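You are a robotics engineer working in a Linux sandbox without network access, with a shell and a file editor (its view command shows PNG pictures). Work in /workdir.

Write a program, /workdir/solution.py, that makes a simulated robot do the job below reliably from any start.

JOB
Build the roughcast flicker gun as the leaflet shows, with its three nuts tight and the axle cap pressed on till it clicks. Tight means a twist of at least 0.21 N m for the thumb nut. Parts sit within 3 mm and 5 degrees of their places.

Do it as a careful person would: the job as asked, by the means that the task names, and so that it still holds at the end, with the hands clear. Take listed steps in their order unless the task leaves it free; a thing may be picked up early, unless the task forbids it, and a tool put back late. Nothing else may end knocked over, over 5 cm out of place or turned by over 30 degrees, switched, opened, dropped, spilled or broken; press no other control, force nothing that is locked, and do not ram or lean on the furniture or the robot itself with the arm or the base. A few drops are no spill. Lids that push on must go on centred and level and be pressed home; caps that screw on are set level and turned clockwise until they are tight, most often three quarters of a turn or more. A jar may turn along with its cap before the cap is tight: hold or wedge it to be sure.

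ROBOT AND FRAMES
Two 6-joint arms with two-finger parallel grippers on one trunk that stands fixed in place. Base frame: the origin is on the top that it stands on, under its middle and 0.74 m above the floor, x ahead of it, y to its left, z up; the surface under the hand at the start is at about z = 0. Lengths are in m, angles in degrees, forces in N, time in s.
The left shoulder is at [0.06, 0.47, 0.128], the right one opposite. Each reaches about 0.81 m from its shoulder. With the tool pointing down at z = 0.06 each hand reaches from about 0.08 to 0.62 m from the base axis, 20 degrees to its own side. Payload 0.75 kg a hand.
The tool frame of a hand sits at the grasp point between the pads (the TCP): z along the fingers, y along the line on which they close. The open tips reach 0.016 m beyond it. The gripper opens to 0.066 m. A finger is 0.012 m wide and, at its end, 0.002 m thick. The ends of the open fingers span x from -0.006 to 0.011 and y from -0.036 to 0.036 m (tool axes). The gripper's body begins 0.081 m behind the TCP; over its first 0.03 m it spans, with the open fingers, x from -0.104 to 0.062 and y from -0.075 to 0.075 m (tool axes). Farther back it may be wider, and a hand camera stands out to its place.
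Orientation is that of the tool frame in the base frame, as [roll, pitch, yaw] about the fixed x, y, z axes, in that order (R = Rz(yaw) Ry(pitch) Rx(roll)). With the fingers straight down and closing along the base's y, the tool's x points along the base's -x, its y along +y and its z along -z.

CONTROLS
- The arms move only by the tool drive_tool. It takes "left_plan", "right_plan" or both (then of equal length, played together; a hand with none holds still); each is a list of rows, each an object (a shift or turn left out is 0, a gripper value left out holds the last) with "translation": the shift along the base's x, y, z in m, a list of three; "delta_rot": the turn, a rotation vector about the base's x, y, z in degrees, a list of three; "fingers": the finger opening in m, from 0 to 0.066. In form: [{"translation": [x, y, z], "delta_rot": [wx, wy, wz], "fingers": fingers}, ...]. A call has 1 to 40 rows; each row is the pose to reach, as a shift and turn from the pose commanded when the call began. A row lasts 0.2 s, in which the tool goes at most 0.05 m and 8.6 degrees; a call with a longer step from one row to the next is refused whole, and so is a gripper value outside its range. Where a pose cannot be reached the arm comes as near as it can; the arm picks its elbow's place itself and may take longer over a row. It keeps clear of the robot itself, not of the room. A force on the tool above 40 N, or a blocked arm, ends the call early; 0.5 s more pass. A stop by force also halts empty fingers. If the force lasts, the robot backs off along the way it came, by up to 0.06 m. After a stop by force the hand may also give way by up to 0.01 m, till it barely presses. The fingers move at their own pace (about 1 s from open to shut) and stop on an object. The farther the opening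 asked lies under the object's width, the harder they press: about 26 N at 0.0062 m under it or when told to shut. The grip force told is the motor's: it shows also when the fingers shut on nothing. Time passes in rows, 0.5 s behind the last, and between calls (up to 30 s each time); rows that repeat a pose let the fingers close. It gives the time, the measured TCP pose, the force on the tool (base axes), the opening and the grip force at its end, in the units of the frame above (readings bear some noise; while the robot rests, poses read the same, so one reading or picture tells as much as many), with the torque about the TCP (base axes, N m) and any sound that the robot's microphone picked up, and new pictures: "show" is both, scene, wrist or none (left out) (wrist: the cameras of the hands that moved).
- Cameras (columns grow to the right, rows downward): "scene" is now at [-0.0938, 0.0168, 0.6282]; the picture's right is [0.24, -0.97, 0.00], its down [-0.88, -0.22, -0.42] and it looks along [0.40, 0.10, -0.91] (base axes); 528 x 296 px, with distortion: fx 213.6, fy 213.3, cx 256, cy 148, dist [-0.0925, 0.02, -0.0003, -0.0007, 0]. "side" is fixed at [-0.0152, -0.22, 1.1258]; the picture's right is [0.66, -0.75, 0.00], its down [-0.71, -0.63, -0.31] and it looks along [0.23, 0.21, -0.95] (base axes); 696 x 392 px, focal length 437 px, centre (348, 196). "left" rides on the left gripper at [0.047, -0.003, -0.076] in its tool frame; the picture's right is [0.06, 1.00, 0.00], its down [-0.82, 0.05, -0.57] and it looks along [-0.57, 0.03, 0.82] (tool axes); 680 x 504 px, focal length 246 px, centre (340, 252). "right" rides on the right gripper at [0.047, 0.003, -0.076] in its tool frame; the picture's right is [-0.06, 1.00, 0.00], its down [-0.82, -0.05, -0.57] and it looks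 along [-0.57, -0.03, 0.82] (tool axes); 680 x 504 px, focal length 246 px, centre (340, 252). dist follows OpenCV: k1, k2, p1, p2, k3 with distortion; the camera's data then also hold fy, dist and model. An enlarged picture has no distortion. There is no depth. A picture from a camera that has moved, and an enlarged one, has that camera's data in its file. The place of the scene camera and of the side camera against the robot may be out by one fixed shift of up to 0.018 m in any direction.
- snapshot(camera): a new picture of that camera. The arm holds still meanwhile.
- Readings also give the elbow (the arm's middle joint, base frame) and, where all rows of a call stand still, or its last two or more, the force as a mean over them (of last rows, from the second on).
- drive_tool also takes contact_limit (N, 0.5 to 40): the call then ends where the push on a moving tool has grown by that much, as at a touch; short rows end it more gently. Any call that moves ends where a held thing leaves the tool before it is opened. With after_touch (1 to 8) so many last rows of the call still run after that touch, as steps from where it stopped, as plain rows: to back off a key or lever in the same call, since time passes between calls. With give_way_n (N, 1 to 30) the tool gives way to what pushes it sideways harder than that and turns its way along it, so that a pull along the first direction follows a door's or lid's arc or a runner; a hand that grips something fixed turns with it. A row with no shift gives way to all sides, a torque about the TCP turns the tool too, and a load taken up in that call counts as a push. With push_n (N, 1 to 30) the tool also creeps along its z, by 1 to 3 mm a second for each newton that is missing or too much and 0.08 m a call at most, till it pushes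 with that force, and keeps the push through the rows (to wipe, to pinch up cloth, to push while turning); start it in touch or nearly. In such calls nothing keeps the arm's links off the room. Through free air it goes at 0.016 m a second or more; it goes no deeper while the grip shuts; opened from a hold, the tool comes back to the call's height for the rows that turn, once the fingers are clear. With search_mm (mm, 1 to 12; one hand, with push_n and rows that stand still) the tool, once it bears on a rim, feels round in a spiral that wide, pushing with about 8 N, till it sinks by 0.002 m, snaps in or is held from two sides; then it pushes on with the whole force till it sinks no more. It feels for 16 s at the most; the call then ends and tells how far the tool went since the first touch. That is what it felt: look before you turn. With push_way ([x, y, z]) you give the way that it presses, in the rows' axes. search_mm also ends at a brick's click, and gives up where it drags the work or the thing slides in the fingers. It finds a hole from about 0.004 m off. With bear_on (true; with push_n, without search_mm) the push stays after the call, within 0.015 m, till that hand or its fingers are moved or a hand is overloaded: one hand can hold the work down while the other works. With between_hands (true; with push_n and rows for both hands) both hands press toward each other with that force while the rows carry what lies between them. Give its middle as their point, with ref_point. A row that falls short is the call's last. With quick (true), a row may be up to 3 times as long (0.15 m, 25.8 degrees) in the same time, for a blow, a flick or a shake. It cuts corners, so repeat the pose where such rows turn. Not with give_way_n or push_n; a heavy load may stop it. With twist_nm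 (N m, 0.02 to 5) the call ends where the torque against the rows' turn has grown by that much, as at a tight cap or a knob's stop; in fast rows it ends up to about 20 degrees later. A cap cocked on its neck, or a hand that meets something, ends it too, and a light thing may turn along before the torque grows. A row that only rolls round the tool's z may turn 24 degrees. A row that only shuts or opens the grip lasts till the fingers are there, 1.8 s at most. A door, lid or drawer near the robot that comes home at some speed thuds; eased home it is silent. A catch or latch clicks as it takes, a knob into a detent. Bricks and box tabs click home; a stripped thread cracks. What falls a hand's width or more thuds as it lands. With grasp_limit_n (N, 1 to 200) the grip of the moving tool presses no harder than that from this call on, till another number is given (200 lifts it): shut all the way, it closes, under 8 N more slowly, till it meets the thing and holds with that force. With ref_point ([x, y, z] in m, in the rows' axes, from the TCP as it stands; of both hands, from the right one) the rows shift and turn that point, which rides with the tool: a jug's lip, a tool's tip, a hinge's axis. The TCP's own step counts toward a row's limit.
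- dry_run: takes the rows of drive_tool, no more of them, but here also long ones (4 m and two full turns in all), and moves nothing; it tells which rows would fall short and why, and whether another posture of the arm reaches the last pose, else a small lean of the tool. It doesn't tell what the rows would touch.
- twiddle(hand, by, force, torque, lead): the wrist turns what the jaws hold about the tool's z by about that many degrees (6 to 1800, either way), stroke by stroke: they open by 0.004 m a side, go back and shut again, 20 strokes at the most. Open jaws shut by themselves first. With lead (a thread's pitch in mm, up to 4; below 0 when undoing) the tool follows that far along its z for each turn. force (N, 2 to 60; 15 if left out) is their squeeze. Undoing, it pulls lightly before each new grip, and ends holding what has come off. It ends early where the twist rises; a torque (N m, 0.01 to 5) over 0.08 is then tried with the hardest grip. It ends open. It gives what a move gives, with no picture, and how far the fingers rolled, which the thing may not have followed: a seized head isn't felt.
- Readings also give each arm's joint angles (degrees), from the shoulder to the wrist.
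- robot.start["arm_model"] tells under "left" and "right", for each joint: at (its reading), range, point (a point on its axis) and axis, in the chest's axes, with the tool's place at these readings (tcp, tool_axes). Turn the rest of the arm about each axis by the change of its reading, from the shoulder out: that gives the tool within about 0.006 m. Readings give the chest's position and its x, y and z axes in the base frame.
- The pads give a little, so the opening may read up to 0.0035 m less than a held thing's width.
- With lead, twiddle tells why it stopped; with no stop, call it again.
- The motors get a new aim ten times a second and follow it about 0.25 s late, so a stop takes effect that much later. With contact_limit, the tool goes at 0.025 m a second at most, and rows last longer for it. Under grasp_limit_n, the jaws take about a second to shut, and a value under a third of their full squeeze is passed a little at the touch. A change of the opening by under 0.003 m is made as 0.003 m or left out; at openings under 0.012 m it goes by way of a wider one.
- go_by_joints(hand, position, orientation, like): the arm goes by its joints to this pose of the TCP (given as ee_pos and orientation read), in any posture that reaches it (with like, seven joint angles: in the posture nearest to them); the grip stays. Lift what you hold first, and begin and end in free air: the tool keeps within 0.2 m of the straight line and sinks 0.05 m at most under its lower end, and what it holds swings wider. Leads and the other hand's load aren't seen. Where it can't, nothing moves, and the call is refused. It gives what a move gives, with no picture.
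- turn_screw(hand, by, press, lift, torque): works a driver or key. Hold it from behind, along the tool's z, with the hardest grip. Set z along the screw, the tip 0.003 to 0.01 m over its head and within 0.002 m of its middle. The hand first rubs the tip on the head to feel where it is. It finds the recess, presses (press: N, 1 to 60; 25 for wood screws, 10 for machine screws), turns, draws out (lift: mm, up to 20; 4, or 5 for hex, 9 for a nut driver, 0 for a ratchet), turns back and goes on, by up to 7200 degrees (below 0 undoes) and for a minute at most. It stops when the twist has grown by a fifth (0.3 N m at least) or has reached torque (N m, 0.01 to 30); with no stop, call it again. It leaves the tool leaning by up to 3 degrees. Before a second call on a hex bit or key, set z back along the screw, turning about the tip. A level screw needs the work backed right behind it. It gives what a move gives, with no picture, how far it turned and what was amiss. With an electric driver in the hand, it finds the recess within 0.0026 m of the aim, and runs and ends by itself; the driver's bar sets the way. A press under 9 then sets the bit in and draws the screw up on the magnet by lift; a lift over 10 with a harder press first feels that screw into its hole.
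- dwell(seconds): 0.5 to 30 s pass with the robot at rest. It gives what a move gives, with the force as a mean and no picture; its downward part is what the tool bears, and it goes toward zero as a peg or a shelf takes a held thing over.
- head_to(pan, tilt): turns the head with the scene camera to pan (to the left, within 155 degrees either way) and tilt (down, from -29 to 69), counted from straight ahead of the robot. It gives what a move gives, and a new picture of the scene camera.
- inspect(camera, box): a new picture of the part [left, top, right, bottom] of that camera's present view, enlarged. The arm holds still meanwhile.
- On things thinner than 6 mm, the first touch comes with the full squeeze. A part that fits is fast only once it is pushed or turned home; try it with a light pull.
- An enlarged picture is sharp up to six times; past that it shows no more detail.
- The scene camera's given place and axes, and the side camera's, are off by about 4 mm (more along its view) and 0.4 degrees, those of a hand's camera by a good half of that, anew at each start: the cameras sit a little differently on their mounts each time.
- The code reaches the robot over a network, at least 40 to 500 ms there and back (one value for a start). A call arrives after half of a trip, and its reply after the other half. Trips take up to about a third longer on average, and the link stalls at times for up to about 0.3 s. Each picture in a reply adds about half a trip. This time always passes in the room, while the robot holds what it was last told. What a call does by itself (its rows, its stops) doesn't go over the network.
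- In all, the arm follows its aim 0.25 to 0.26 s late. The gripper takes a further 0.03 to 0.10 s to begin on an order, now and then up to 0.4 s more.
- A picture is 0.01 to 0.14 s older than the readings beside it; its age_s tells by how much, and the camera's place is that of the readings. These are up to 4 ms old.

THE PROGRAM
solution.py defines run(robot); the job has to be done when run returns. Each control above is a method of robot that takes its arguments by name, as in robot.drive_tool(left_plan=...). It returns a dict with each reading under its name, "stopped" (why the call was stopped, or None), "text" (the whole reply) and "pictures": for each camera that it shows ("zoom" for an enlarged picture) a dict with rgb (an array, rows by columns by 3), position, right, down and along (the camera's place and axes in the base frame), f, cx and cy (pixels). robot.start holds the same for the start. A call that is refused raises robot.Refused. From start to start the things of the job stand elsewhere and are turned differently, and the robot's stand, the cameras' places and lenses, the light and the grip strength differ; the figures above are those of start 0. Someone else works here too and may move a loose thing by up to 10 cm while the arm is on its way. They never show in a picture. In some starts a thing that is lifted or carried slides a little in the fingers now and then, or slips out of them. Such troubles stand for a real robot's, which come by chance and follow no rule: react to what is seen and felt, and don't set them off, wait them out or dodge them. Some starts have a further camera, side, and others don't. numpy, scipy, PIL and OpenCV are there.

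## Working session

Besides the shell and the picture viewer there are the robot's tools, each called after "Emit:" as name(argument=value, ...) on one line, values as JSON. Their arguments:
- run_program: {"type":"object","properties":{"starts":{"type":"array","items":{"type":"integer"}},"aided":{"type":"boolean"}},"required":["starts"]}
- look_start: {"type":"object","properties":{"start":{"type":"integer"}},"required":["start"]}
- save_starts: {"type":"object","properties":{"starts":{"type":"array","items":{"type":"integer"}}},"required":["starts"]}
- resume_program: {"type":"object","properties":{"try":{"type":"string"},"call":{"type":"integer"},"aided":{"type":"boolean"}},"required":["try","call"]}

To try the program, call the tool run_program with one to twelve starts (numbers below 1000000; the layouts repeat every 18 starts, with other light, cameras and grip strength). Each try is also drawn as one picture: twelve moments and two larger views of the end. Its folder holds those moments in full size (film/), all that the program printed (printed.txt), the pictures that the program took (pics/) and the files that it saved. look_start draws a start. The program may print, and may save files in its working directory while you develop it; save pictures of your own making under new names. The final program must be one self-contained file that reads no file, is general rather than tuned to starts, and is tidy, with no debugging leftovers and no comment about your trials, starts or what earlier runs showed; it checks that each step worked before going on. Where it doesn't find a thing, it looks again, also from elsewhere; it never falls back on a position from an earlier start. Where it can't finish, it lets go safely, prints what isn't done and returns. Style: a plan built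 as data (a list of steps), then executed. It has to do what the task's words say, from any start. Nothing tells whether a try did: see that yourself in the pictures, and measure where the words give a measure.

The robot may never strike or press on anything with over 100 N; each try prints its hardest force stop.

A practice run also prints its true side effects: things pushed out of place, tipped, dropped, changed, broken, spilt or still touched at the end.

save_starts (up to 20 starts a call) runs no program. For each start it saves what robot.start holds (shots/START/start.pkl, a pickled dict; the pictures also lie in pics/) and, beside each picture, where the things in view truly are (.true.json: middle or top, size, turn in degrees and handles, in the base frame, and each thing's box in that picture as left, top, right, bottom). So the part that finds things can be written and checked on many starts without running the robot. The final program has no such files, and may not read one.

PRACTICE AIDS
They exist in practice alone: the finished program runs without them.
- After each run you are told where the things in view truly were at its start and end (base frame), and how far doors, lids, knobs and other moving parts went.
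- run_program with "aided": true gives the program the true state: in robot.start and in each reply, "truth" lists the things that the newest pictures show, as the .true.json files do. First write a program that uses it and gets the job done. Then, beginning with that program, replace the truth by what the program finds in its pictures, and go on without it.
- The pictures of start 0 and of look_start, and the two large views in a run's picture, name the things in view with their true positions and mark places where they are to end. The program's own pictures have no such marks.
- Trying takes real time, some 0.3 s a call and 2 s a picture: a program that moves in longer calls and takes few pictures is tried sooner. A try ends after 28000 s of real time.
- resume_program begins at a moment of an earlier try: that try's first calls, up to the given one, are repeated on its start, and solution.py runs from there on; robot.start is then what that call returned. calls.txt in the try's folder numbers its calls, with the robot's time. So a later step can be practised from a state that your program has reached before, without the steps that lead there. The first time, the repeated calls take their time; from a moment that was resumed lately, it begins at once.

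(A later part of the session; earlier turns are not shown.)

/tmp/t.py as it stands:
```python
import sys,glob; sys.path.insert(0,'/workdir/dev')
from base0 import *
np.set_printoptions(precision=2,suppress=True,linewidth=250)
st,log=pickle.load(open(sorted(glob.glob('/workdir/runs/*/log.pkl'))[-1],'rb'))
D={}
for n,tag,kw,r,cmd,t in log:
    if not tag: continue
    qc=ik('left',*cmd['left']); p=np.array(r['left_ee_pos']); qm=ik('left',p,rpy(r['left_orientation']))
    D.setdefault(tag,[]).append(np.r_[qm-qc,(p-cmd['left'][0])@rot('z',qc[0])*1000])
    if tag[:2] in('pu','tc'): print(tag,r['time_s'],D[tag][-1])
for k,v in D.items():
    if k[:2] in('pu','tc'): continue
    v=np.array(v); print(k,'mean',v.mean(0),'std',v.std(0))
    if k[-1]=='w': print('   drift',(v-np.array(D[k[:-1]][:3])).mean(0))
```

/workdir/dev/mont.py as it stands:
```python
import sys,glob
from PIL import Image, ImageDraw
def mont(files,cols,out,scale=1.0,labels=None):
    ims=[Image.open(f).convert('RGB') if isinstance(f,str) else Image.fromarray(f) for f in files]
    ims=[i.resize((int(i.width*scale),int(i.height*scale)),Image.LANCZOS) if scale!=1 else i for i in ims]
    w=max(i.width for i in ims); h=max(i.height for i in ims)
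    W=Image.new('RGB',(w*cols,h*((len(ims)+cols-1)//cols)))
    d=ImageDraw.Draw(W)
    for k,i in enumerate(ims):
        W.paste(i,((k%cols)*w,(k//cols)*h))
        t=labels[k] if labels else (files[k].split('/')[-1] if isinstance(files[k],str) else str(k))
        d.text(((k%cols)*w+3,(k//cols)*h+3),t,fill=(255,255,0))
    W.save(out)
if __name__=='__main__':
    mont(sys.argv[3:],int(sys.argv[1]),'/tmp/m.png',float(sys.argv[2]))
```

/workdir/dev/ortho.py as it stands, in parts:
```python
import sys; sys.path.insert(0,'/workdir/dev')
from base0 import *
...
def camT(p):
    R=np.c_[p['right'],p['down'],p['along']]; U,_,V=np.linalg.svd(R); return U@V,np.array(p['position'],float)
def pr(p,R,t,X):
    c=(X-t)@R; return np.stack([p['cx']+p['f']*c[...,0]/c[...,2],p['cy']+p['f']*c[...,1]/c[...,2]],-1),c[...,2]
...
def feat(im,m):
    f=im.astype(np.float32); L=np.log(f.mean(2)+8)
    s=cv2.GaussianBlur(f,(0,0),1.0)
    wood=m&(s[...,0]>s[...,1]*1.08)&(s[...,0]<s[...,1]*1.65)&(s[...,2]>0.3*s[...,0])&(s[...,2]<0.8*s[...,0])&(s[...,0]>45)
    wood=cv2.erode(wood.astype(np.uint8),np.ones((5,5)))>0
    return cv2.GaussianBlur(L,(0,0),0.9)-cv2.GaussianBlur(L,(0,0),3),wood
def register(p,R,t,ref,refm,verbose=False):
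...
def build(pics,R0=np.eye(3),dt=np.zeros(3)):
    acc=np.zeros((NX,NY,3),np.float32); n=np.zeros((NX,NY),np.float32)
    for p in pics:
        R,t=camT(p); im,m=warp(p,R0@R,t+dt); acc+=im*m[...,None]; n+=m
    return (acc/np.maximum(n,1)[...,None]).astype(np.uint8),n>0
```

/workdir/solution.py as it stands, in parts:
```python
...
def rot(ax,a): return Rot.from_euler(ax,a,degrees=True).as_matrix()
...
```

```bash
cd /workdir; python3 /tmp/t.py
```

```text
pulse1.0 122.8 [ -0.08   1.01   0.3    0.25   0.08   0.26   0.64   0.   -11.3 ]
pulse1.0 123.8 [ -0.04   0.98   0.36   0.18   0.1    0.24   0.41   0.19 -11.4 ]
pulse1.0 124.9 [ -0.03   0.97   0.39   0.17   0.09   0.25   0.33   0.25 -11.4 ]
pulse-1.0 126.0 [ -0.05   1.03   0.29   0.03   0.1    0.1    0.69  -0.42 -11.2 ]
pulse-1.0 127.0 [ -0.03   1.08   0.34   0.02   0.37   0.14  -0.25  -0.31 -12.3 ]
pulse-1.0 128.1 [ -0.03   1.15   0.19   0.03   0.44   0.12   0.11  -0.34 -12.1 ]
pulse1.3 129.1 [ -0.03   1.08   0.91   0.12  -0.15   0.25  -0.3    0.11 -15.4 ]
pulse1.3 130.2 [  0.07   1.12   0.79   0.04   0.23   0.35  -1.     0.67 -15.4 ]
pulse1.3 131.3 [  0.04   1.02   0.58   0.3    0.36   0.24  -0.99   1.17 -13.6 ]
pulse-1.3 132.3 [  0.05   1.07   0.42  -0.11  -0.1   -0.07   1.12   0.13 -12.  ]
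pulse-1.3 133.4 [  0.07   1.19   0.3    0.11   0.11  -0.05   1.03   0.97 -12.8 ]
pulse-1.3 134.4 [  0.06   1.13   0.41   0.2    0.    -0.07   0.93   1.18 -12.9 ]
pulse1.6 135.5 [  0.12   1.13   0.36   0.25   0.14  -0.05   0.65   1.78 -12.8 ]
pulse1.6 136.6 [  0.17   1.1    0.47   0.1    0.17   0.15   0.23   1.73 -13.1 ]
pulse1.6 137.6 [  0.18   1.08   0.71   0.1    0.07   0.3   -0.21   1.83 -14.4 ]
pulse-1.6 138.7 [  0.03   1.2    0.53  -0.08  -0.13   0.14   1.06   0.05 -13.9 ]
pulse-1.6 139.8 [  0.01   1.18   0.56  -0.03  -0.17   0.19   1.06   0.05 -13.9 ]
pulse-1.6 140.8 [ -0.04   1.19   0.52   0.17  -0.03   0.16   0.69   0.22 -14.1 ]
pulse2.0 141.9 [ -0.05   0.89   0.87   0.37  -0.09   0.17  -0.72   0.7  -13.8 ]
pulse2.0 142.9 [  0.02   0.89   0.82   0.25   0.3    0.17  -1.74   0.87 -13.8 ]
pulse2.0 144.0 [  0.04   0.91   0.67   0.54   0.22  -0.22  -1.01   1.95 -13.2 ]
pulse-2.0 145.1 [ -0.14   1.31   0.5   -0.2   -0.14   0.05   1.21  -1.85 -14.6 ]
pulse-2.0 146.1 [ -0.16   1.39   0.38  -0.36  -0.23  -0.01   1.99  -2.47 -14.2 ]
pulse-2.0 147.2 [ -0.16   1.47   0.05  -0.21   0.42  -0.05   1.04  -2.23 -13.7 ]
tc0 150.4 [ -0.35   1.42   0.18   0.19   0.07  -0.52   1.54  -2.54 -14.  ]
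tc0 151.2 [ -0.32   1.42   0.17   0.14   0.1   -0.38   1.49  -2.42 -14.  ]
tc0 152.1 [ -0.3    1.44   0.14   0.14   0.12  -0.37   1.58  -2.29 -14.  ]
tc0 153.0 [ -0.33   1.43   0.14   0.15   0.12  -0.4    1.5   -2.52 -13.9 ]
tc0 153.8 [ -0.36   1.44   0.12   0.17   0.12  -0.44   1.56  -2.75 -13.9 ]
tc0 154.7 [ -0.36   1.42   0.16   0.16   0.11  -0.43   1.45  -2.71 -13.9 ]
tc0 155.6 [ -0.38   1.41   0.16   0.17   0.1   -0.45   1.43  -2.87 -13.9 ]
tc0 156.4 [ -0.36   1.4    0.16   0.17   0.12  -0.44   1.38  -2.75 -13.8 ]
tc0 157.3 [ -0.4    1.39   0.19   0.18   0.1   -0.47   1.29  -2.98 -13.8 ]
tc0 158.1 [ -0.3    1.34   0.24   0.12   0.26  -0.36   0.62  -2.36 -13.9 ]
tc0 159.0 [ -0.33   1.32   0.27   0.14   0.24  -0.39   0.54  -2.6  -13.9 ]
tc0 159.9 [ -0.34   1.3    0.3    0.14   0.23  -0.4    0.44  -2.7  -13.9 ]
tc0 160.7 [ -0.37   1.31   0.26   0.16   0.24  -0.44   0.5   -2.92 -13.8 ]
tc0 161.6 [ -0.41   1.3    0.27   0.17   0.25  -0.47   0.42  -3.16 -13.7 ]
tc0 162.4 [ -0.36   1.33   0.22   0.16   0.27  -0.43   0.56  -2.8  -13.7 ]
tc0 163.3 [ -0.27   1.3    0.3    0.06   0.17  -0.3    0.68  -2.31 -13.7 ]
tc0 164.2 [ -0.31   1.28   0.32   0.07   0.16  -0.34   0.6   -2.54 -13.7 ]
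tc0 165.0 [ -0.34   1.26   0.35   0.08   0.14  -0.37   0.52  -2.78 -13.7 ]
tc0 165.9 [ -0.37   1.27   0.31   0.1    0.16  -0.4    0.57  -3.   -13.6 ]
tc0 166.8 [ -0.37   1.27   0.32   0.1    0.15  -0.41   0.54  -3.02 -13.6 ]
tc0 167.6 [ -0.37   1.29   0.25   0.1    0.2   -0.42   0.64  -3.03 -13.4 ]
tc0 168.5 [ -0.4    1.27   0.27   0.12   0.18  -0.45   0.56  -3.26 -13.4 ]
tc0 169.3 [ -0.43   1.26   0.3    0.13   0.17  -0.48   0.48  -3.5  -13.4 ]
tc0 170.2 [ -0.43   1.26   0.29   0.13   0.17  -0.48   0.5   -3.44 -13.4 ]
tc1 173.4 [  0.19   0.31   1.09  -0.02   0.18   0.17  -3.04   1.53 -10.1 ]
tc1 174.2 [  0.17   0.39   0.96  -0.01   0.22   0.14  -2.68   1.4  -10.  ]
tc1 175.1 [ 0.19  0.3   1.1  -0.09  0.1   0.2  -2.84  1.41 -9.9 ]
tc1 176.0 [ 0.19  0.25  1.17 -0.09  0.08  0.2  -3.06  1.35 -9.9 ]
tc1 176.8 [ 0.18  0.2   1.23 -0.08  0.06  0.2  -3.29  1.29 -9.9 ]
tc1 177.7 [ 0.18  0.14  1.31 -0.09  0.05  0.2  -3.59  1.29 -9.8 ]
tc1 178.6 [  0.16   0.22   1.34  -0.03   0.02   0.19  -3.46   1.34 -10.7 ]
tc1 179.4 [  0.16   0.18   1.37  -0.03   0.03   0.19  -3.62   1.35 -10.6 ]
tc1 180.3 [  0.13   0.32   1.33  -0.02  -0.07   0.18  -2.97   1.11 -11.4 ]
tc1 181.1 [  0.13   0.28   1.36  -0.03  -0.07   0.19  -3.13   1.12 -11.3 ]
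tc1 182.0 [  0.12   0.24   1.4   -0.02  -0.07   0.18  -3.35   1.06 -11.2 ]
tc1 182.8 [  0.12   0.25   1.31  -0.01   0.01   0.15  -3.29   1.03 -10.8 ]
tc1 183.7 [  0.12   0.22   1.34  -0.01   0.01   0.15  -3.45   1.05 -10.7 ]
tc1 184.6 [  0.12   0.23   1.34  -0.01  -0.     0.15  -3.39   1.02 -10.8 ]
tc1 185.4 [  0.12   0.22   1.36  -0.05   0.02   0.25  -3.54   0.89 -10.8 ]
tc1 186.3 [  0.11   0.17   1.41  -0.05   0.01   0.25  -3.76   0.83 -10.7 ]
tc1 187.2 [  0.11   0.15   1.41  -0.04   0.02   0.24  -3.84   0.79 -10.6 ]
tc1 188.0 [  0.1    0.1    1.46  -0.04   0.02   0.23  -4.06   0.72 -10.5 ]
tc1 188.9 [  0.1    0.07   1.49  -0.04   0.02   0.23  -4.22   0.74 -10.4 ]
tc1 189.7 [  0.14  -0.     1.64  -0.06  -0.03   0.29  -4.55   1.02 -10.6 ]
tc1 190.6 [  0.08   0.11   1.47  -0.04  -0.     0.22  -4.02   0.62 -10.6 ]
tc1 191.6 [  0.08   0.18   1.39  -0.04   0.01   0.22  -3.68   0.62 -10.7 ]
tc1 192.5 [  0.1    0.31   1.4   -0.08   0.02   0.28  -3.48   0.61 -11.9 ]
tc1 193.3 [  0.1    0.32   1.23  -0.04   0.04   0.23  -3.02   0.77 -10.9 ]
tc2 196.5 [  0.13   1.72   0.11  -0.01   0.33  -0.14   1.81   0.99 -16.4 ]
tc2 197.4 [  0.13   1.69   0.09  -0.01   0.38  -0.16   1.67   0.98 -16.1 ]
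tc2 198.3 [  0.13   1.68   0.06  -0.     0.43  -0.16   1.59   1.04 -15.8 ]
tc2 199.1 [  0.11   1.57   0.31   0.03   0.26  -0.25   1.17   0.99 -16.3 ]
tc2 200.0 [  0.11   1.57   0.25   0.03   0.31  -0.27   1.17   0.99 -16.  ]
tc2 200.8 [  0.13   1.5    0.47   0.01   0.17  -0.2    0.79   1.16 -16.6 ]
tc2 201.7 [  0.13   1.47   0.45   0.02   0.22  -0.21   0.65   1.14 -16.3 ]
tc2 202.6 [  0.13   1.49   0.42  -0.02   0.25  -0.12   0.67   1.   -16.3 ]
tc2 203.4 [  0.1    1.44   0.46   0.08   0.2   -0.18   0.59   1.06 -16.1 ]
tc2 204.3 [  0.09   1.43   0.42   0.09   0.25  -0.21   0.53   0.99 -15.8 ]
tc2 205.2 [  0.15   1.42   0.62  -0.04   0.14  -0.05   0.29   1.17 -16.8 ]
tc2 206.0 [  0.15   1.4    0.6   -0.04   0.18  -0.07   0.15   1.16 -16.5 ]
tc2 206.9 [  0.15   1.4    0.52  -0.03   0.25  -0.09   0.15   1.16 -16.1 ]
tc2 207.7 [  0.15   1.4    0.46  -0.02   0.31  -0.11   0.15   1.16 -15.8 ]
tc2 208.6 [  0.15   1.37   0.45  -0.02   0.35  -0.13   0.01   1.14 -15.5 ]
tc2 209.5 [  0.11   1.33   0.43   0.09   0.34  -0.22   0.01   1.14 -15.1 ]
tc2 210.3 [  0.1    1.32   0.38   0.1    0.39  -0.24  -0.05   1.06 -14.8 ]
tc2 211.2 [  0.14   1.34   0.29   0.03   0.39  -0.2    0.29   1.17 -14.3 ]
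tc2 212.1 [  0.13   1.33   0.27   0.04   0.42  -0.22   0.23   1.09 -14.1 ]
tc2 212.9 [  0.12   1.3    0.25   0.05   0.46  -0.24   0.09   1.08 -13.8 ]
tc2 213.8 [  0.11   1.26   0.29   0.07   0.31  -0.25   0.37   1.11 -13.6 ]
tc2 214.6 [  0.16   1.26   0.38  -0.04   0.31  -0.15   0.15   1.16 -14.  ]
tc2 215.5 [  0.11   1.29   0.41   0.07   0.29  -0.32   0.09   1.08 -14.5 ]
tc2 216.4 [  0.09   1.25   0.44   0.07   0.19  -0.24   0.25   0.95 -14.2 ]
dith mean [ -0.01   1.07   0.64   0.15   0.06  -0.01  -0.14   0.37 -13.89] std [0.09 0.11 0.12 0.1  0.15 0.14 0.47 0.75 1.11]
dithw mean [  0.04   1.03   0.56   0.06   0.1    0.07  -0.02   0.54 -12.96] std [0.09 0.08 0.13 0.09 0.14 0.16 0.21 0.77 0.87]
   drift [ 0.   -0.01 -0.01 -0.02 -0.01  0.    0.05 -0.04  0.17]
dithfast mean [ -0.01   0.98   0.58   0.09   0.05  -0.01  -0.13   0.16 -12.58] std [0.14 0.14 0.2  0.1  0.22 0.16 0.63 1.14 1.  ]
dithfastw mean [ -0.07   1.04   0.46   0.16   0.14  -0.1   -0.07  -0.21 -12.59] std [0.14 0.15 0.16 0.08 0.3  0.15 0.31 1.08 0.92]
   drift [-0.02 -0.01 -0.03  0.07 -0.01 -0.05  0.07  0.03  0.23]
dithshort mean [  0.05   0.85   0.78   0.05  -0.01   0.05  -0.68   0.62 -12.66] std [0.07 0.19 0.27 0.08 0.2  0.16 0.82 0.56 0.63]
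dithshortw mean [  0.05   0.77   0.98   0.04  -0.31  -0.06  -0.41   0.66 -12.92] std [0.03 0.02 0.12 0.04 0.14 0.03 0.24 0.31 0.56]
   drift [ 0.01 -0.    0.01 -0.04 -0.02  0.06  0.05  0.01  0.  ]
```

```bash
cd /workdir; cat > dev/reg5.py <<'E'
import sys; sys.path.insert(0,'/workdir/dev')
from ortho import *
np.set_printoptions(precision=2,suppress=True,linewidth=200)
st,log=pickle.load(open('/workdir/runs/004_start2/log.pkl','rb'))
pics=[r['pictures']['zoom'] for n,tag,kw,r,cmd,t in log if tag=='ortho']
sx,_=pickle.load(open('/workdir/dev/reg004.pkl','rb'))
o,m=build(pics,Rot.from_rotvec(sx[:3]).as_matrix(),sx[3:]); ref,refm=feat(o,m)
src=open('/workdir/runs/005_start2/solution.py').read(); exec(src[src.index('CAL='):src.index('def run')])
V={}
for k,p in enumerate(pics):
    R,t=camT(p); V['o%d'%k]=dict(p,R=Rot.from_rotvec(sx[:3]).as_matrix()@R,t=t+sx[3:])
for k,h,tag,z in _:
    if tag=='cal': V['c%d'%k]=dict(log[k][3]['pictures'][h],R=z[0],t=z[1],hand=h)
st,log=pickle.load(open('/workdir/runs/003_start2/log.pkl','rb'))
for k,(n,tag,kw,r,cmd,t) in enumerate(log):
    if n=='inspect' and kw['camera']=='side':
        p=r['pictures']['zoom'];R,t=camT(p); V['s%d'%k]=dict(p,R=Rot.from_rotvec(sx[:3]).as_matrix()@R,t=t+sx[3:])
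st,log=pickle.load(open('/workdir/runs/005_start2/log.pkl','rb'))
for k,(n,tag,kw,r,cmd,t) in enumerate(log):
    if tag=='view' and r['pictures']:
        h='left' if 'left_plan' in kw else 'right'
        p=truepic(h,r['pictures'][h]); R,t=camT(p); z=register(p,R,t,ref,refm)
        if z and z[2]>30:
            dR=z[0]@R.T; dt=z[1]-t; print(k,h,Rot.from_matrix(dR).as_rotvec(degrees=True),dt*1000,z[2:])
        else: dR=np.eye(3); dt=0; print(k,'no')
        V[k]=dict(p,R=dR@R,t=t+dt,hand=h)
    if n=='inspect':
        p=truepic(kw['camera'],r['pictures']['zoom']); R,t=camT(p)
        V[k]=dict(p,R=dR@R,t=t+dt,hand=kw['camera']) if tag!='grip' else dict(p,R=R,t=t,other=truepic('left',[l for l in log[:k] if l[3]['pictures'] and 'left' in l[3]['pictures']][-1][3]['pictures']['left']))
pickle.dump(V,open('/workdir/dev/views2.pkl','wb'))
print(list(V))
E
python3 dev/reg5.py
cat > dev/meas.py <<'E'
import sys; sys.path.insert(0,'/workdir/dev')
from ortho import *
from mont import mont
V=pickle.load(open('/workdir/dev/views2.pkl','rb'))
def rect(k,c,z,half,res,yaw=0,grid=0.01):
    v=V[k]; n=int(2*half/res); a=(np.arange(n)+.5)*res-half
    P=np.stack(list(np.meshgrid(a,-a))+[np.zeros((n,n))],-1)@rot('z',yaw).T+[c[0],c[1],z]
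    uv,_=pr(v,v['R'],v['t'],P); uv=(uv-.5).astype(np.float32)
    im=cv2.remap(v['rgb'],uv[...,0],uv[...,1],cv2.INTER_CUBIC)
    im=(255*(im/255.)**0.6).astype(np.uint8)
    if grid:
        g=im.copy()
        for s in np.arange(-int(half/grid),int(half/grid)+1):
            i=int((s*grid+half)/res); col=(255,0,0) if s==0 else (0,255,0)
            cv2.line(g,(i,0),(i,n),col); cv2.line(g,(0,i),(n,i),col)
        im=cv2.addWeighted(im,0.7,g,0.3,0)
    return im
E
cat > /tmp/t.py <<'E'
import sys; sys.path.insert(0,'/workdir/dev')
from meas import *
mont([rect('s3',[0.337,0.0295],0.003,0.12,0.00025,-88),rect(56,[0.423,-0.281],0.113,0.12,0.00025,-84)],2,'/tmp/m.png')
E
python3 /tmp/t.py
```

```text
5 left [-0.02 -0.11  0.03] [0.28 0.48 0.07] (485, np.float64(0.044555183645100804))
13 left [-0.   -0.01 -0.03] [ 0.09 -0.52 -0.  ] (207, np.float64(0.046571181501295356))
15 no
24 left [-0.12 -0.22  0.27] [1.26 1.18 1.13] (137, np.float64(0.025760353010301218))
28 left [-0.04 -0.08  0.18] [ 0.62 -0.24  0.33] (95, np.float64(0.040133758401748876))
29 left [ 0.01 -0.28  0.33] [1.5  0.93 0.62] (34, np.float64(0.02626769650659888))
32 left [ 0.09 -0.04  0.22] [ 0.62  0.23 -0.74] (51, np.float64(0.051246018068301646))
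34 no
38 left [-0.32 -0.22 -0.04] [0.78 0.07 1.16] (146, np.float64(0.03898166064111863))
44 left [-0.35 -0.17 -0.1 ] [1.19 0.41 1.92] (114, np.float64(0.034560446530385036))
49 no
55 right [ 0.06 -0.13 -0.03] [ 0.09 -0.05  0.89] (389, np.float64(0.09010442977527844))
61 right [ 0.18 -0.32 -0.04] [-0.03 -0.37  1.38] (146, np.float64(0.0760322504324562))
65 right [-0.35 -0.12 -0.18] [-2.67  1.52  2.15] (33, np.float64(0.07509574465913715))
['o0', 'o1', 'o2', 'o3', 'o4', 'o5', 'o6', 'o7', 'o8', 'c13', 'c14', 'c15', 'c17', 'c18', 'c19', 'c20', 'c21', 'c22', 'c23', 'c24', 'c25', 'c26', 'c27', 'c28', 'c30', 'c31', 'c32', 'c34', 'c35', 'c36', 'c38', 'c39', 'c40', 'c41', 'c42', 'c43', 'c44', 'c45', 'c46', 'c47', 'c48', 'c49', 'c51', 'c52', 'c53', 's3', 's4', 's5', 's6', 's7', 's8', 's9', 5, 6, 7, 8, 9, 10, 11, 12, 13, 14, 15, 16, 17, 18, 19, 20, 21, 22, 24, 25, 26, 28, 29, 30, 31, 32, 33, 34, 35, 36, 38, 39, 40, 41, 42, 43, 44, 45, 46, 47, 48, 49, 50, 51, 52, 53, 55, 56, 57, 58, 59, 60, 61, 62, 63, 65, 66, 69, 72, 76]
```

View /tmp/m.png

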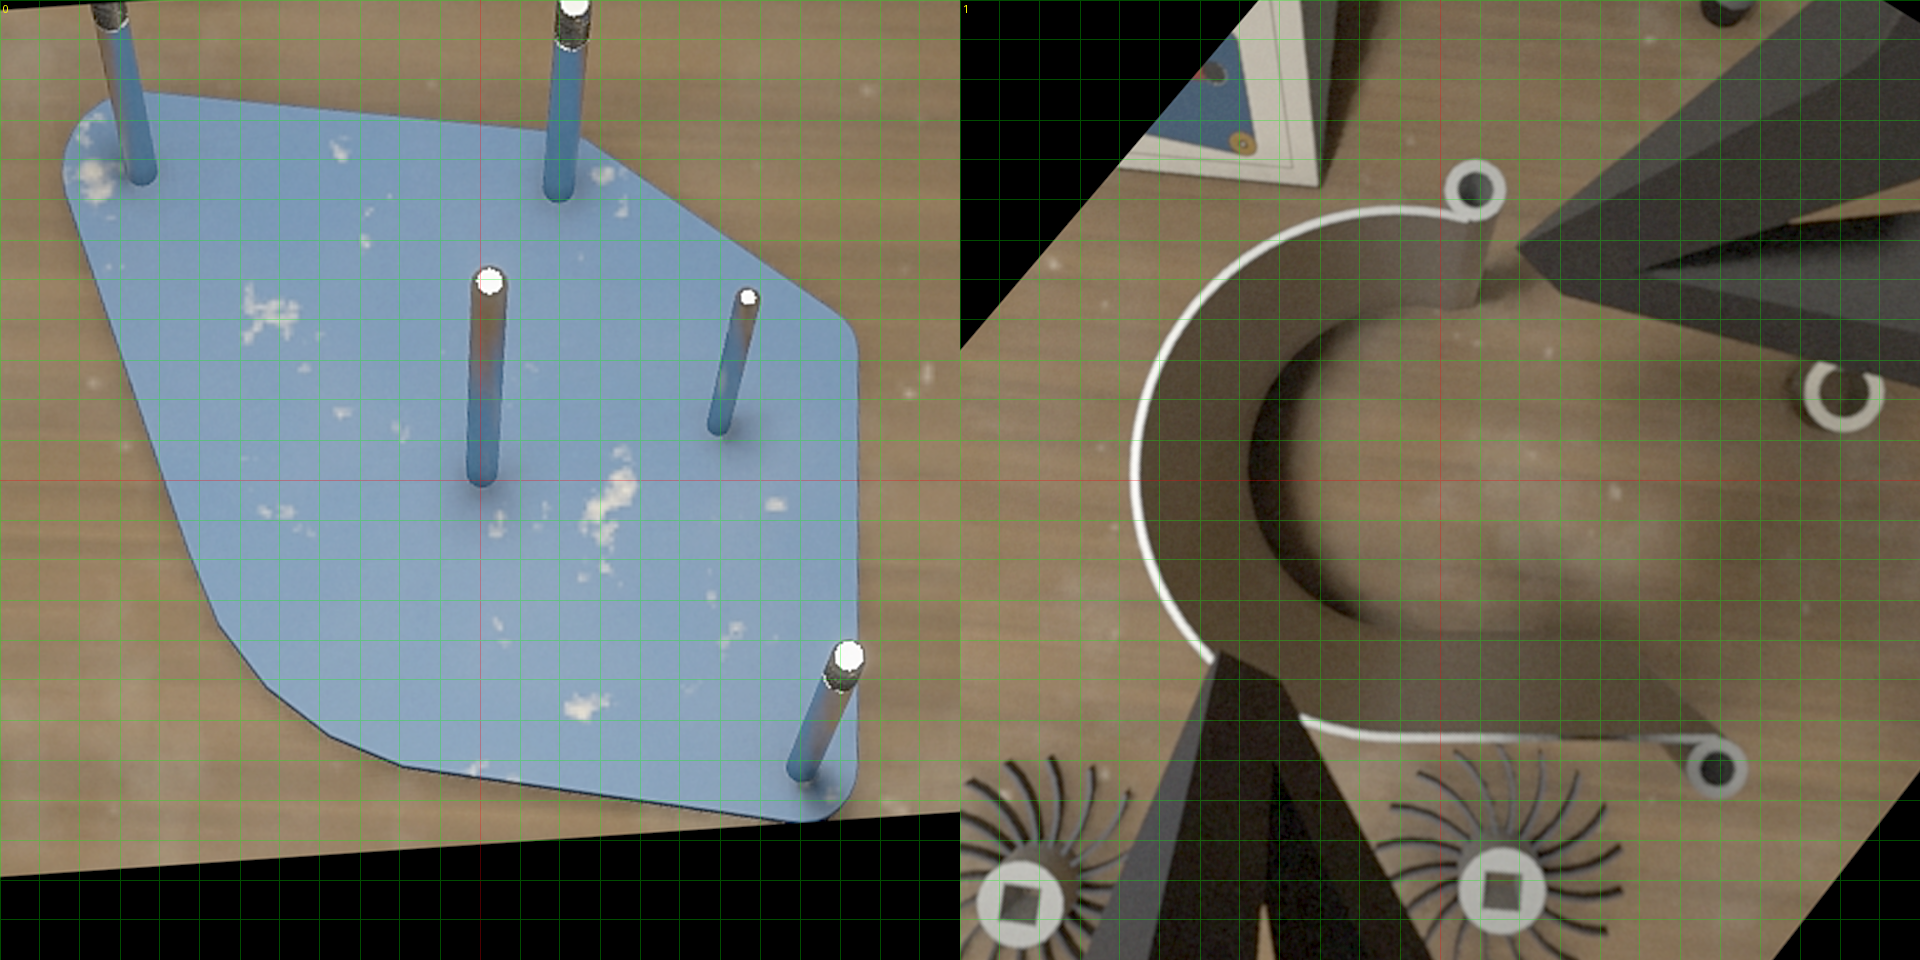

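```bash
cd /workdir; cat > /tmp/t.py <<'E'
import sys; sys.path.insert(0,'/workdir/dev')
from meas import *
mont([rect(45,[0.553,0.36],0.003,0.12,0.00025,-105),rect('s8',[0.481,0.072],0.014,0.06,0.000125,-83,0.005),rect(26,[0.318,0.218],0.008,0.06,0.000125,-99,0.005),rect(39,[0.315,0.46],0.17,0.015,0.00003125,-90,0.001)],2,'/tmp/m.png',0.85)
E
python3 /tmp/t.py
```

```text
(no output)
```

View /tmp/m.png

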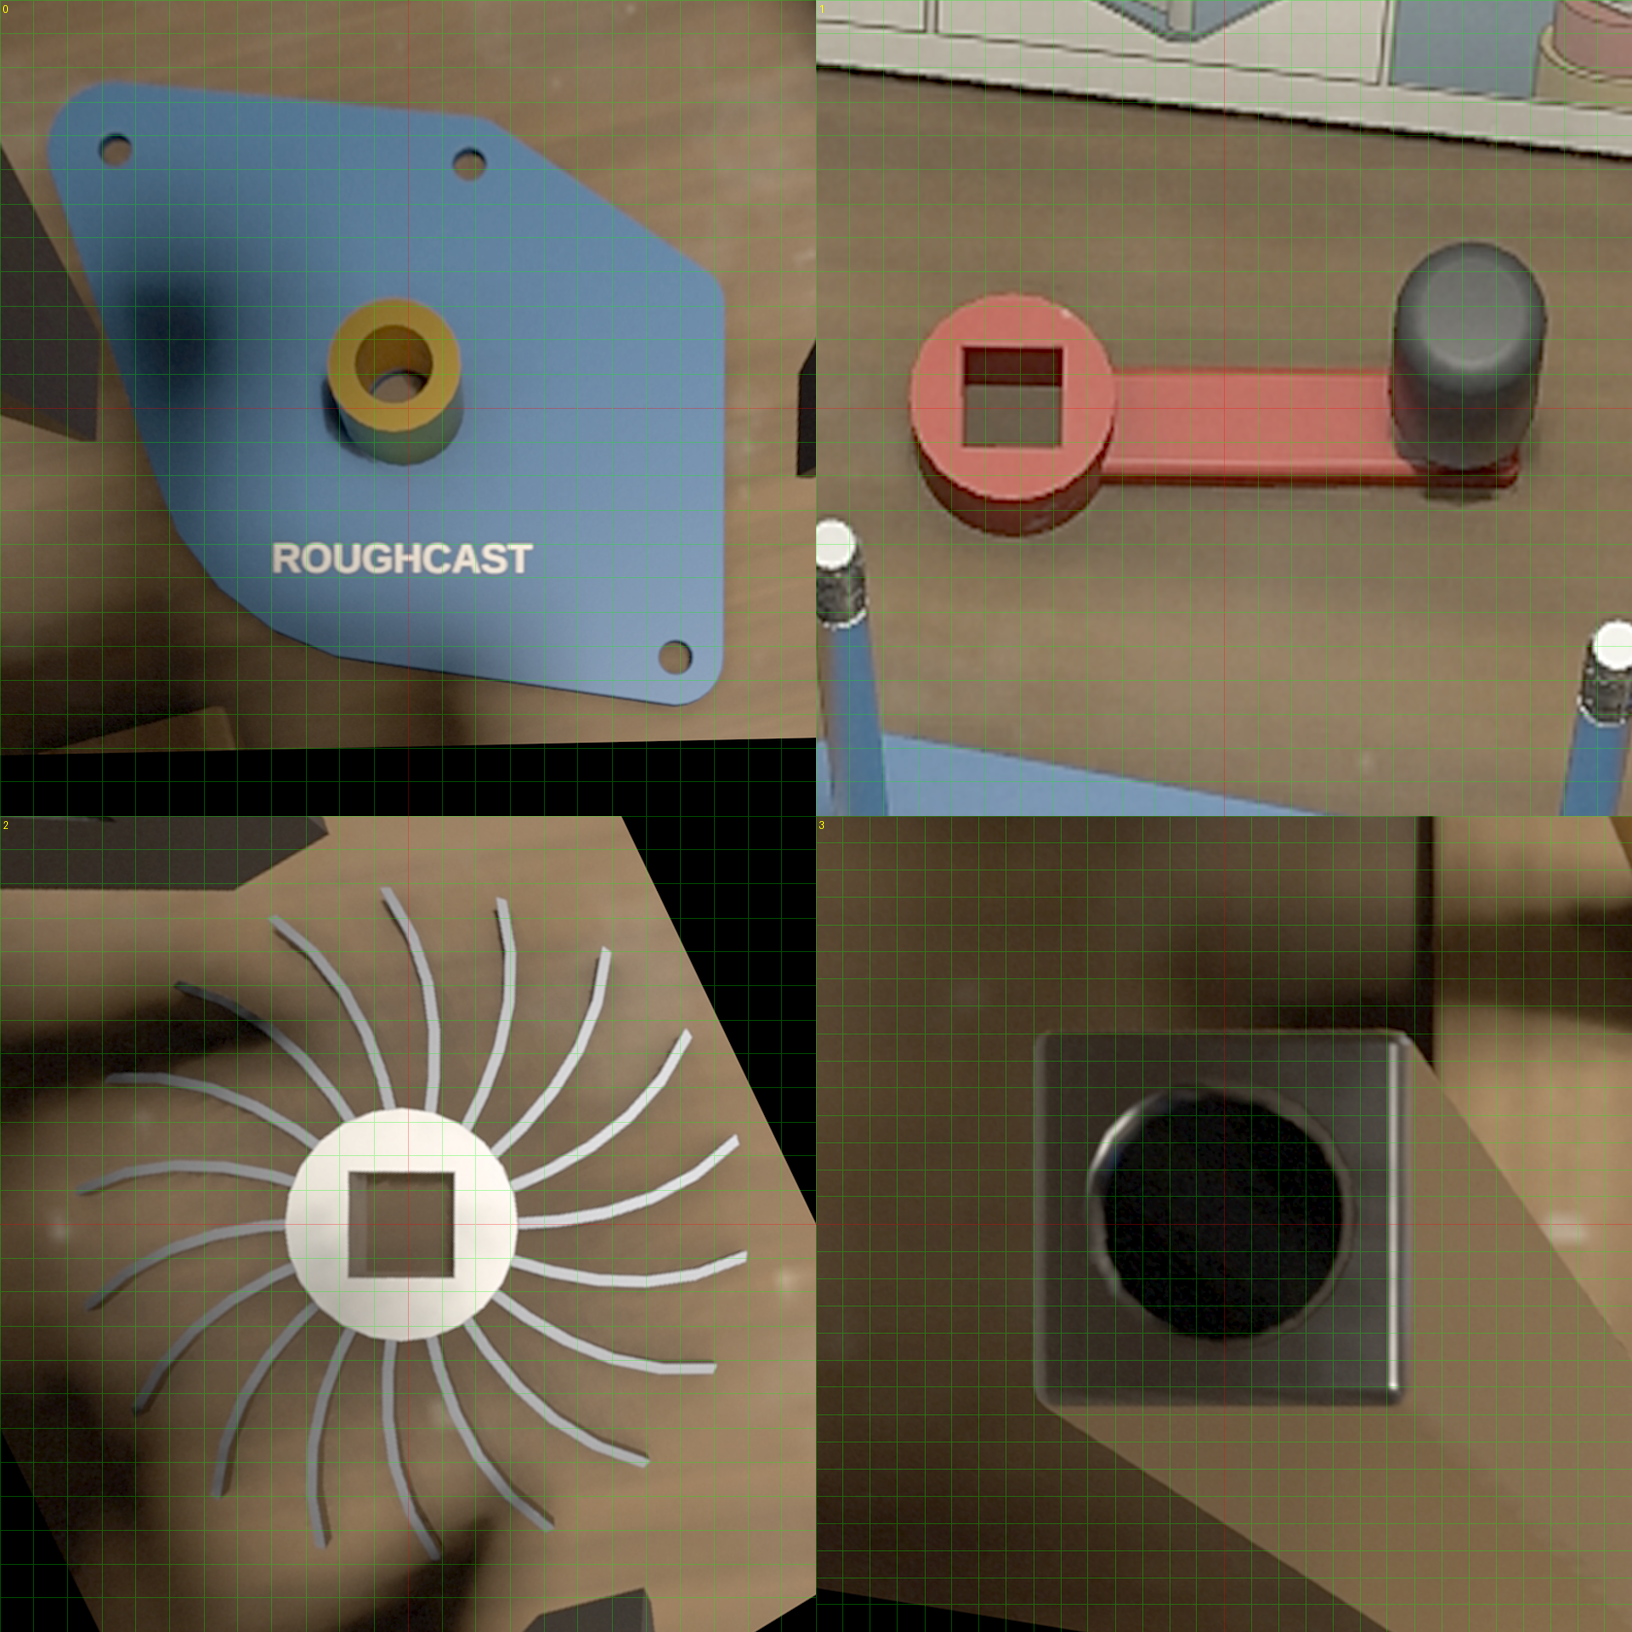

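```bash
cd /workdir; ls; ls dev runs; cat dev/base0.py; cat dev/mont.py
```

```text
dev
pics
runs
shots
solution.py
start0
dev:
base0.py
meas.py
mont.py
ortho.py
reg004.pkl
reg5.py
views2.pkl

runs:
002_start2
003_start2
004_start2
005_start2
006_start2
007_start2
import numpy as np, pickle, time, cv2
from scipy.spatial.transform import Rotation as Rot
def rpy(o): return Rot.from_euler('xyz',o,degrees=True).as_matrix()
def rot(ax,a): return Rot.from_euler(ax,a,degrees=True).as_matrix()
def proj(p,X):
    d=np.asarray(X,float)-p['position']
    x,y,z=d@p['right'],d@p['down'],d@p['along']
    x,y=x/z,y/z
    if 'dist' in p:
        k=p['dist']; r2=x*x+y*y; s=1+k[0]*r2+k[1]*r2*r2
        x,y=x*s,y*s
    return np.stack([p['cx']+p['f']*x,p['cy']+p['f']*y],-1)
SH={'left':np.array([0.06,0.47,0.128]),'right':np.array([0.06,-0.47,0.128])}
L1,L2,L3,OFF=0.3059,0.3,0.1997,11.22
FLIP=np.diag([-1.,1,-1])
def toolR(az,tilt,spin=0):
    return rot('z',az)@rot('y',180-tilt)@rot('z',spin)
def fk(h,q):
    A=rot('z',q[0]); el=SH[h]+A@rot('y',q[1]+OFF)@[0,0,L1]
    F=A@rot('y',q[1]+q[2]); w=el+F@[0,0,L2]
    R=F@rot('z',q[3])@rot('y',q[4])@rot('z',q[5])
    return w+R[:,2]*L3,R
def ik(h,p,R):
    w=np.asarray(p)-R[:,2]*L3-SH[h]; r=np.hypot(w[0],w[1]); d=np.linalg.norm(w)
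    if d>L1+L2-0.002: return None
    a=np.degrees(np.arctan2(w[1],w[0])); e=np.degrees(np.arctan2(r,w[2]))
    u=e-np.degrees(np.arccos((L1*L1+d*d-L2*L2)/(2*L1*d))); f=e+np.degrees(np.arccos((L2*L2+d*d-L1*L1)/(2*L2*d)))
    M=(rot('z',a)@rot('y',f)).T@R
    q=np.r_[a,u-OFF,f-u+OFF,Rot.from_matrix(M).as_euler('ZYZ',degrees=True)]
    return q
def qread(h,r):
    j=r[h+'_joint angles']; s=-1 if h=='left' else 1
    return np.array([s*j[0],j[1],j[3],s*j[4],j[5],s*j[6]])
class Bot:
    def __init__(s,robot):
        s.r=robot; s.last=robot.start; s.log=[]
        s.cmd={h:[np.array(s.last[h+'_ee_pos']),rpy(s.last[h+'_orientation'])] for h in('left','right')}
    def call(s,name,tag='',**kw):
        t=time.time()
        r=getattr(s.r,name)(**kw)
        if 'left_ee_pos' in r: s.last=r
        if r.get('stopped'):
            print('STOP',r['stopped'])
            for h in s.cmd:
                if h+'_plan' in kw: s.cmd[h]=[np.array(s.last[h+'_ee_pos']),rpy(s.last[h+'_orientation'])]
        s.log.append((name,tag,kw,r,{h:[c.copy() for c in s.cmd[h]] for h in s.cmd},time.time()-t))
        return r
    def rows(s,h,poses,fingers=None,**kw):
        while poses:
            p0,R0=s.cmd[h]; rows=[]
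            for p,R in poses[:40]:
                rv=Rot.from_matrix(R@R0.T).as_rotvec(degrees=True)
                if np.linalg.norm(rv)>170: break
                rows.append({'translation':list(p-p0),'delta_rot':list(rv)})
            if fingers is not None: rows[0]['fingers']=fingers
            s.cmd[h]=list(poses[len(rows)-1]); poses=poses[len(rows):]
            r=s.call('drive_tool',**{h+'_plan':rows},**{k:v for k,v in kw.items() if k!='show' or not poses})
            if r['stopped']: break
        return r
    def move(s,h,p,R=None,v=0.03,w=8,hold=0,**kw):
        p0,R0=s.cmd[h]
        if R is None:R=R0
        d=np.asarray(p,float)-p0; rv=Rot.from_matrix(R@R0.T).as_rotvec(degrees=True)
        n=max(1,int(np.ceil(max(np.linalg.norm(d)/v,np.linalg.norm(rv)/w))))
        poses=[(p0+d*i/n,Rot.from_rotvec(rv*i/n,degrees=True).as_matrix()@R0) for i in range(1,n+1)]
        return s.rows(h,poses+[poses[-1]]*hold,**kw)
    def jmove(s,h,p,R,hold=0,**kw):
        q0=ik(h,*s.cmd[h]); q1=ik(h,p,R)
        assert q1 is not None and abs(q1[5])<174 and q1[4]<125 and abs(q1[3])<174,(h,p,q1)
        n=1
        while True:
            P=[fk(h,q0+(q1-q0)*i/n) for i in range(n+1)]
            if all(np.linalg.norm(a[0]-b[0])<0.04 and Rot.from_matrix(a[1]@b[1].T).magnitude()<np.radians(8.2) for a,b in zip(P,P[1:])): break
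            n+=1
        return s.rows(h,P[1:]+[P[-1]]*hold,**kw)
    def zoom(s,cam,c,k,size=(680,504),tag=''):
        w,h=size[0]/k,size[1]/k
        x=min(max(c[0]-w/2,0),size[0]-w); y=min(max(c[1]-h/2,0),size[1]-h)
        return s.call('inspect',tag=tag,camera=cam,box=[x,y,x+w,y+h])
    def save(s): pickle.dump((s.r.start,s.log),open('log.pkl','wb'))
import sys,glob
from PIL import Image, ImageDraw
def mont(files,cols,out,scale=1.0,labels=None):
    ims=[Image.open(f).convert('RGB') if isinstance(f,str) else Image.fromarray(f) for f in files]
    ims=[i.resize((int(i.width*scale),int(i.height*scale)),Image.LANCZOS) if scale!=1 else i for i in ims]
    w=max(i.width for i in ims); h=max(i.height for i in ims)
    W=Image.new('RGB',(w*cols,h*((len(ims)+cols-1)//cols)))
    d=ImageDraw.Draw(W)
    for k,i in enumerate(ims):
        W.paste(i,((k%cols)*w,(k//cols)*h))
        t=labels[k] if labels else (files[k].split('/')[-1] if isinstance(files[k],str) else str(k))
        d.text(((k%cols)*w+3,(k//cols)*h+3),t,fill=(255,255,0))
    W.save(out)
if __name__=='__main__':
    mont(sys.argv[3:],int(sys.argv[1]),'/tmp/m.png',float(sys.argv[2]))
```

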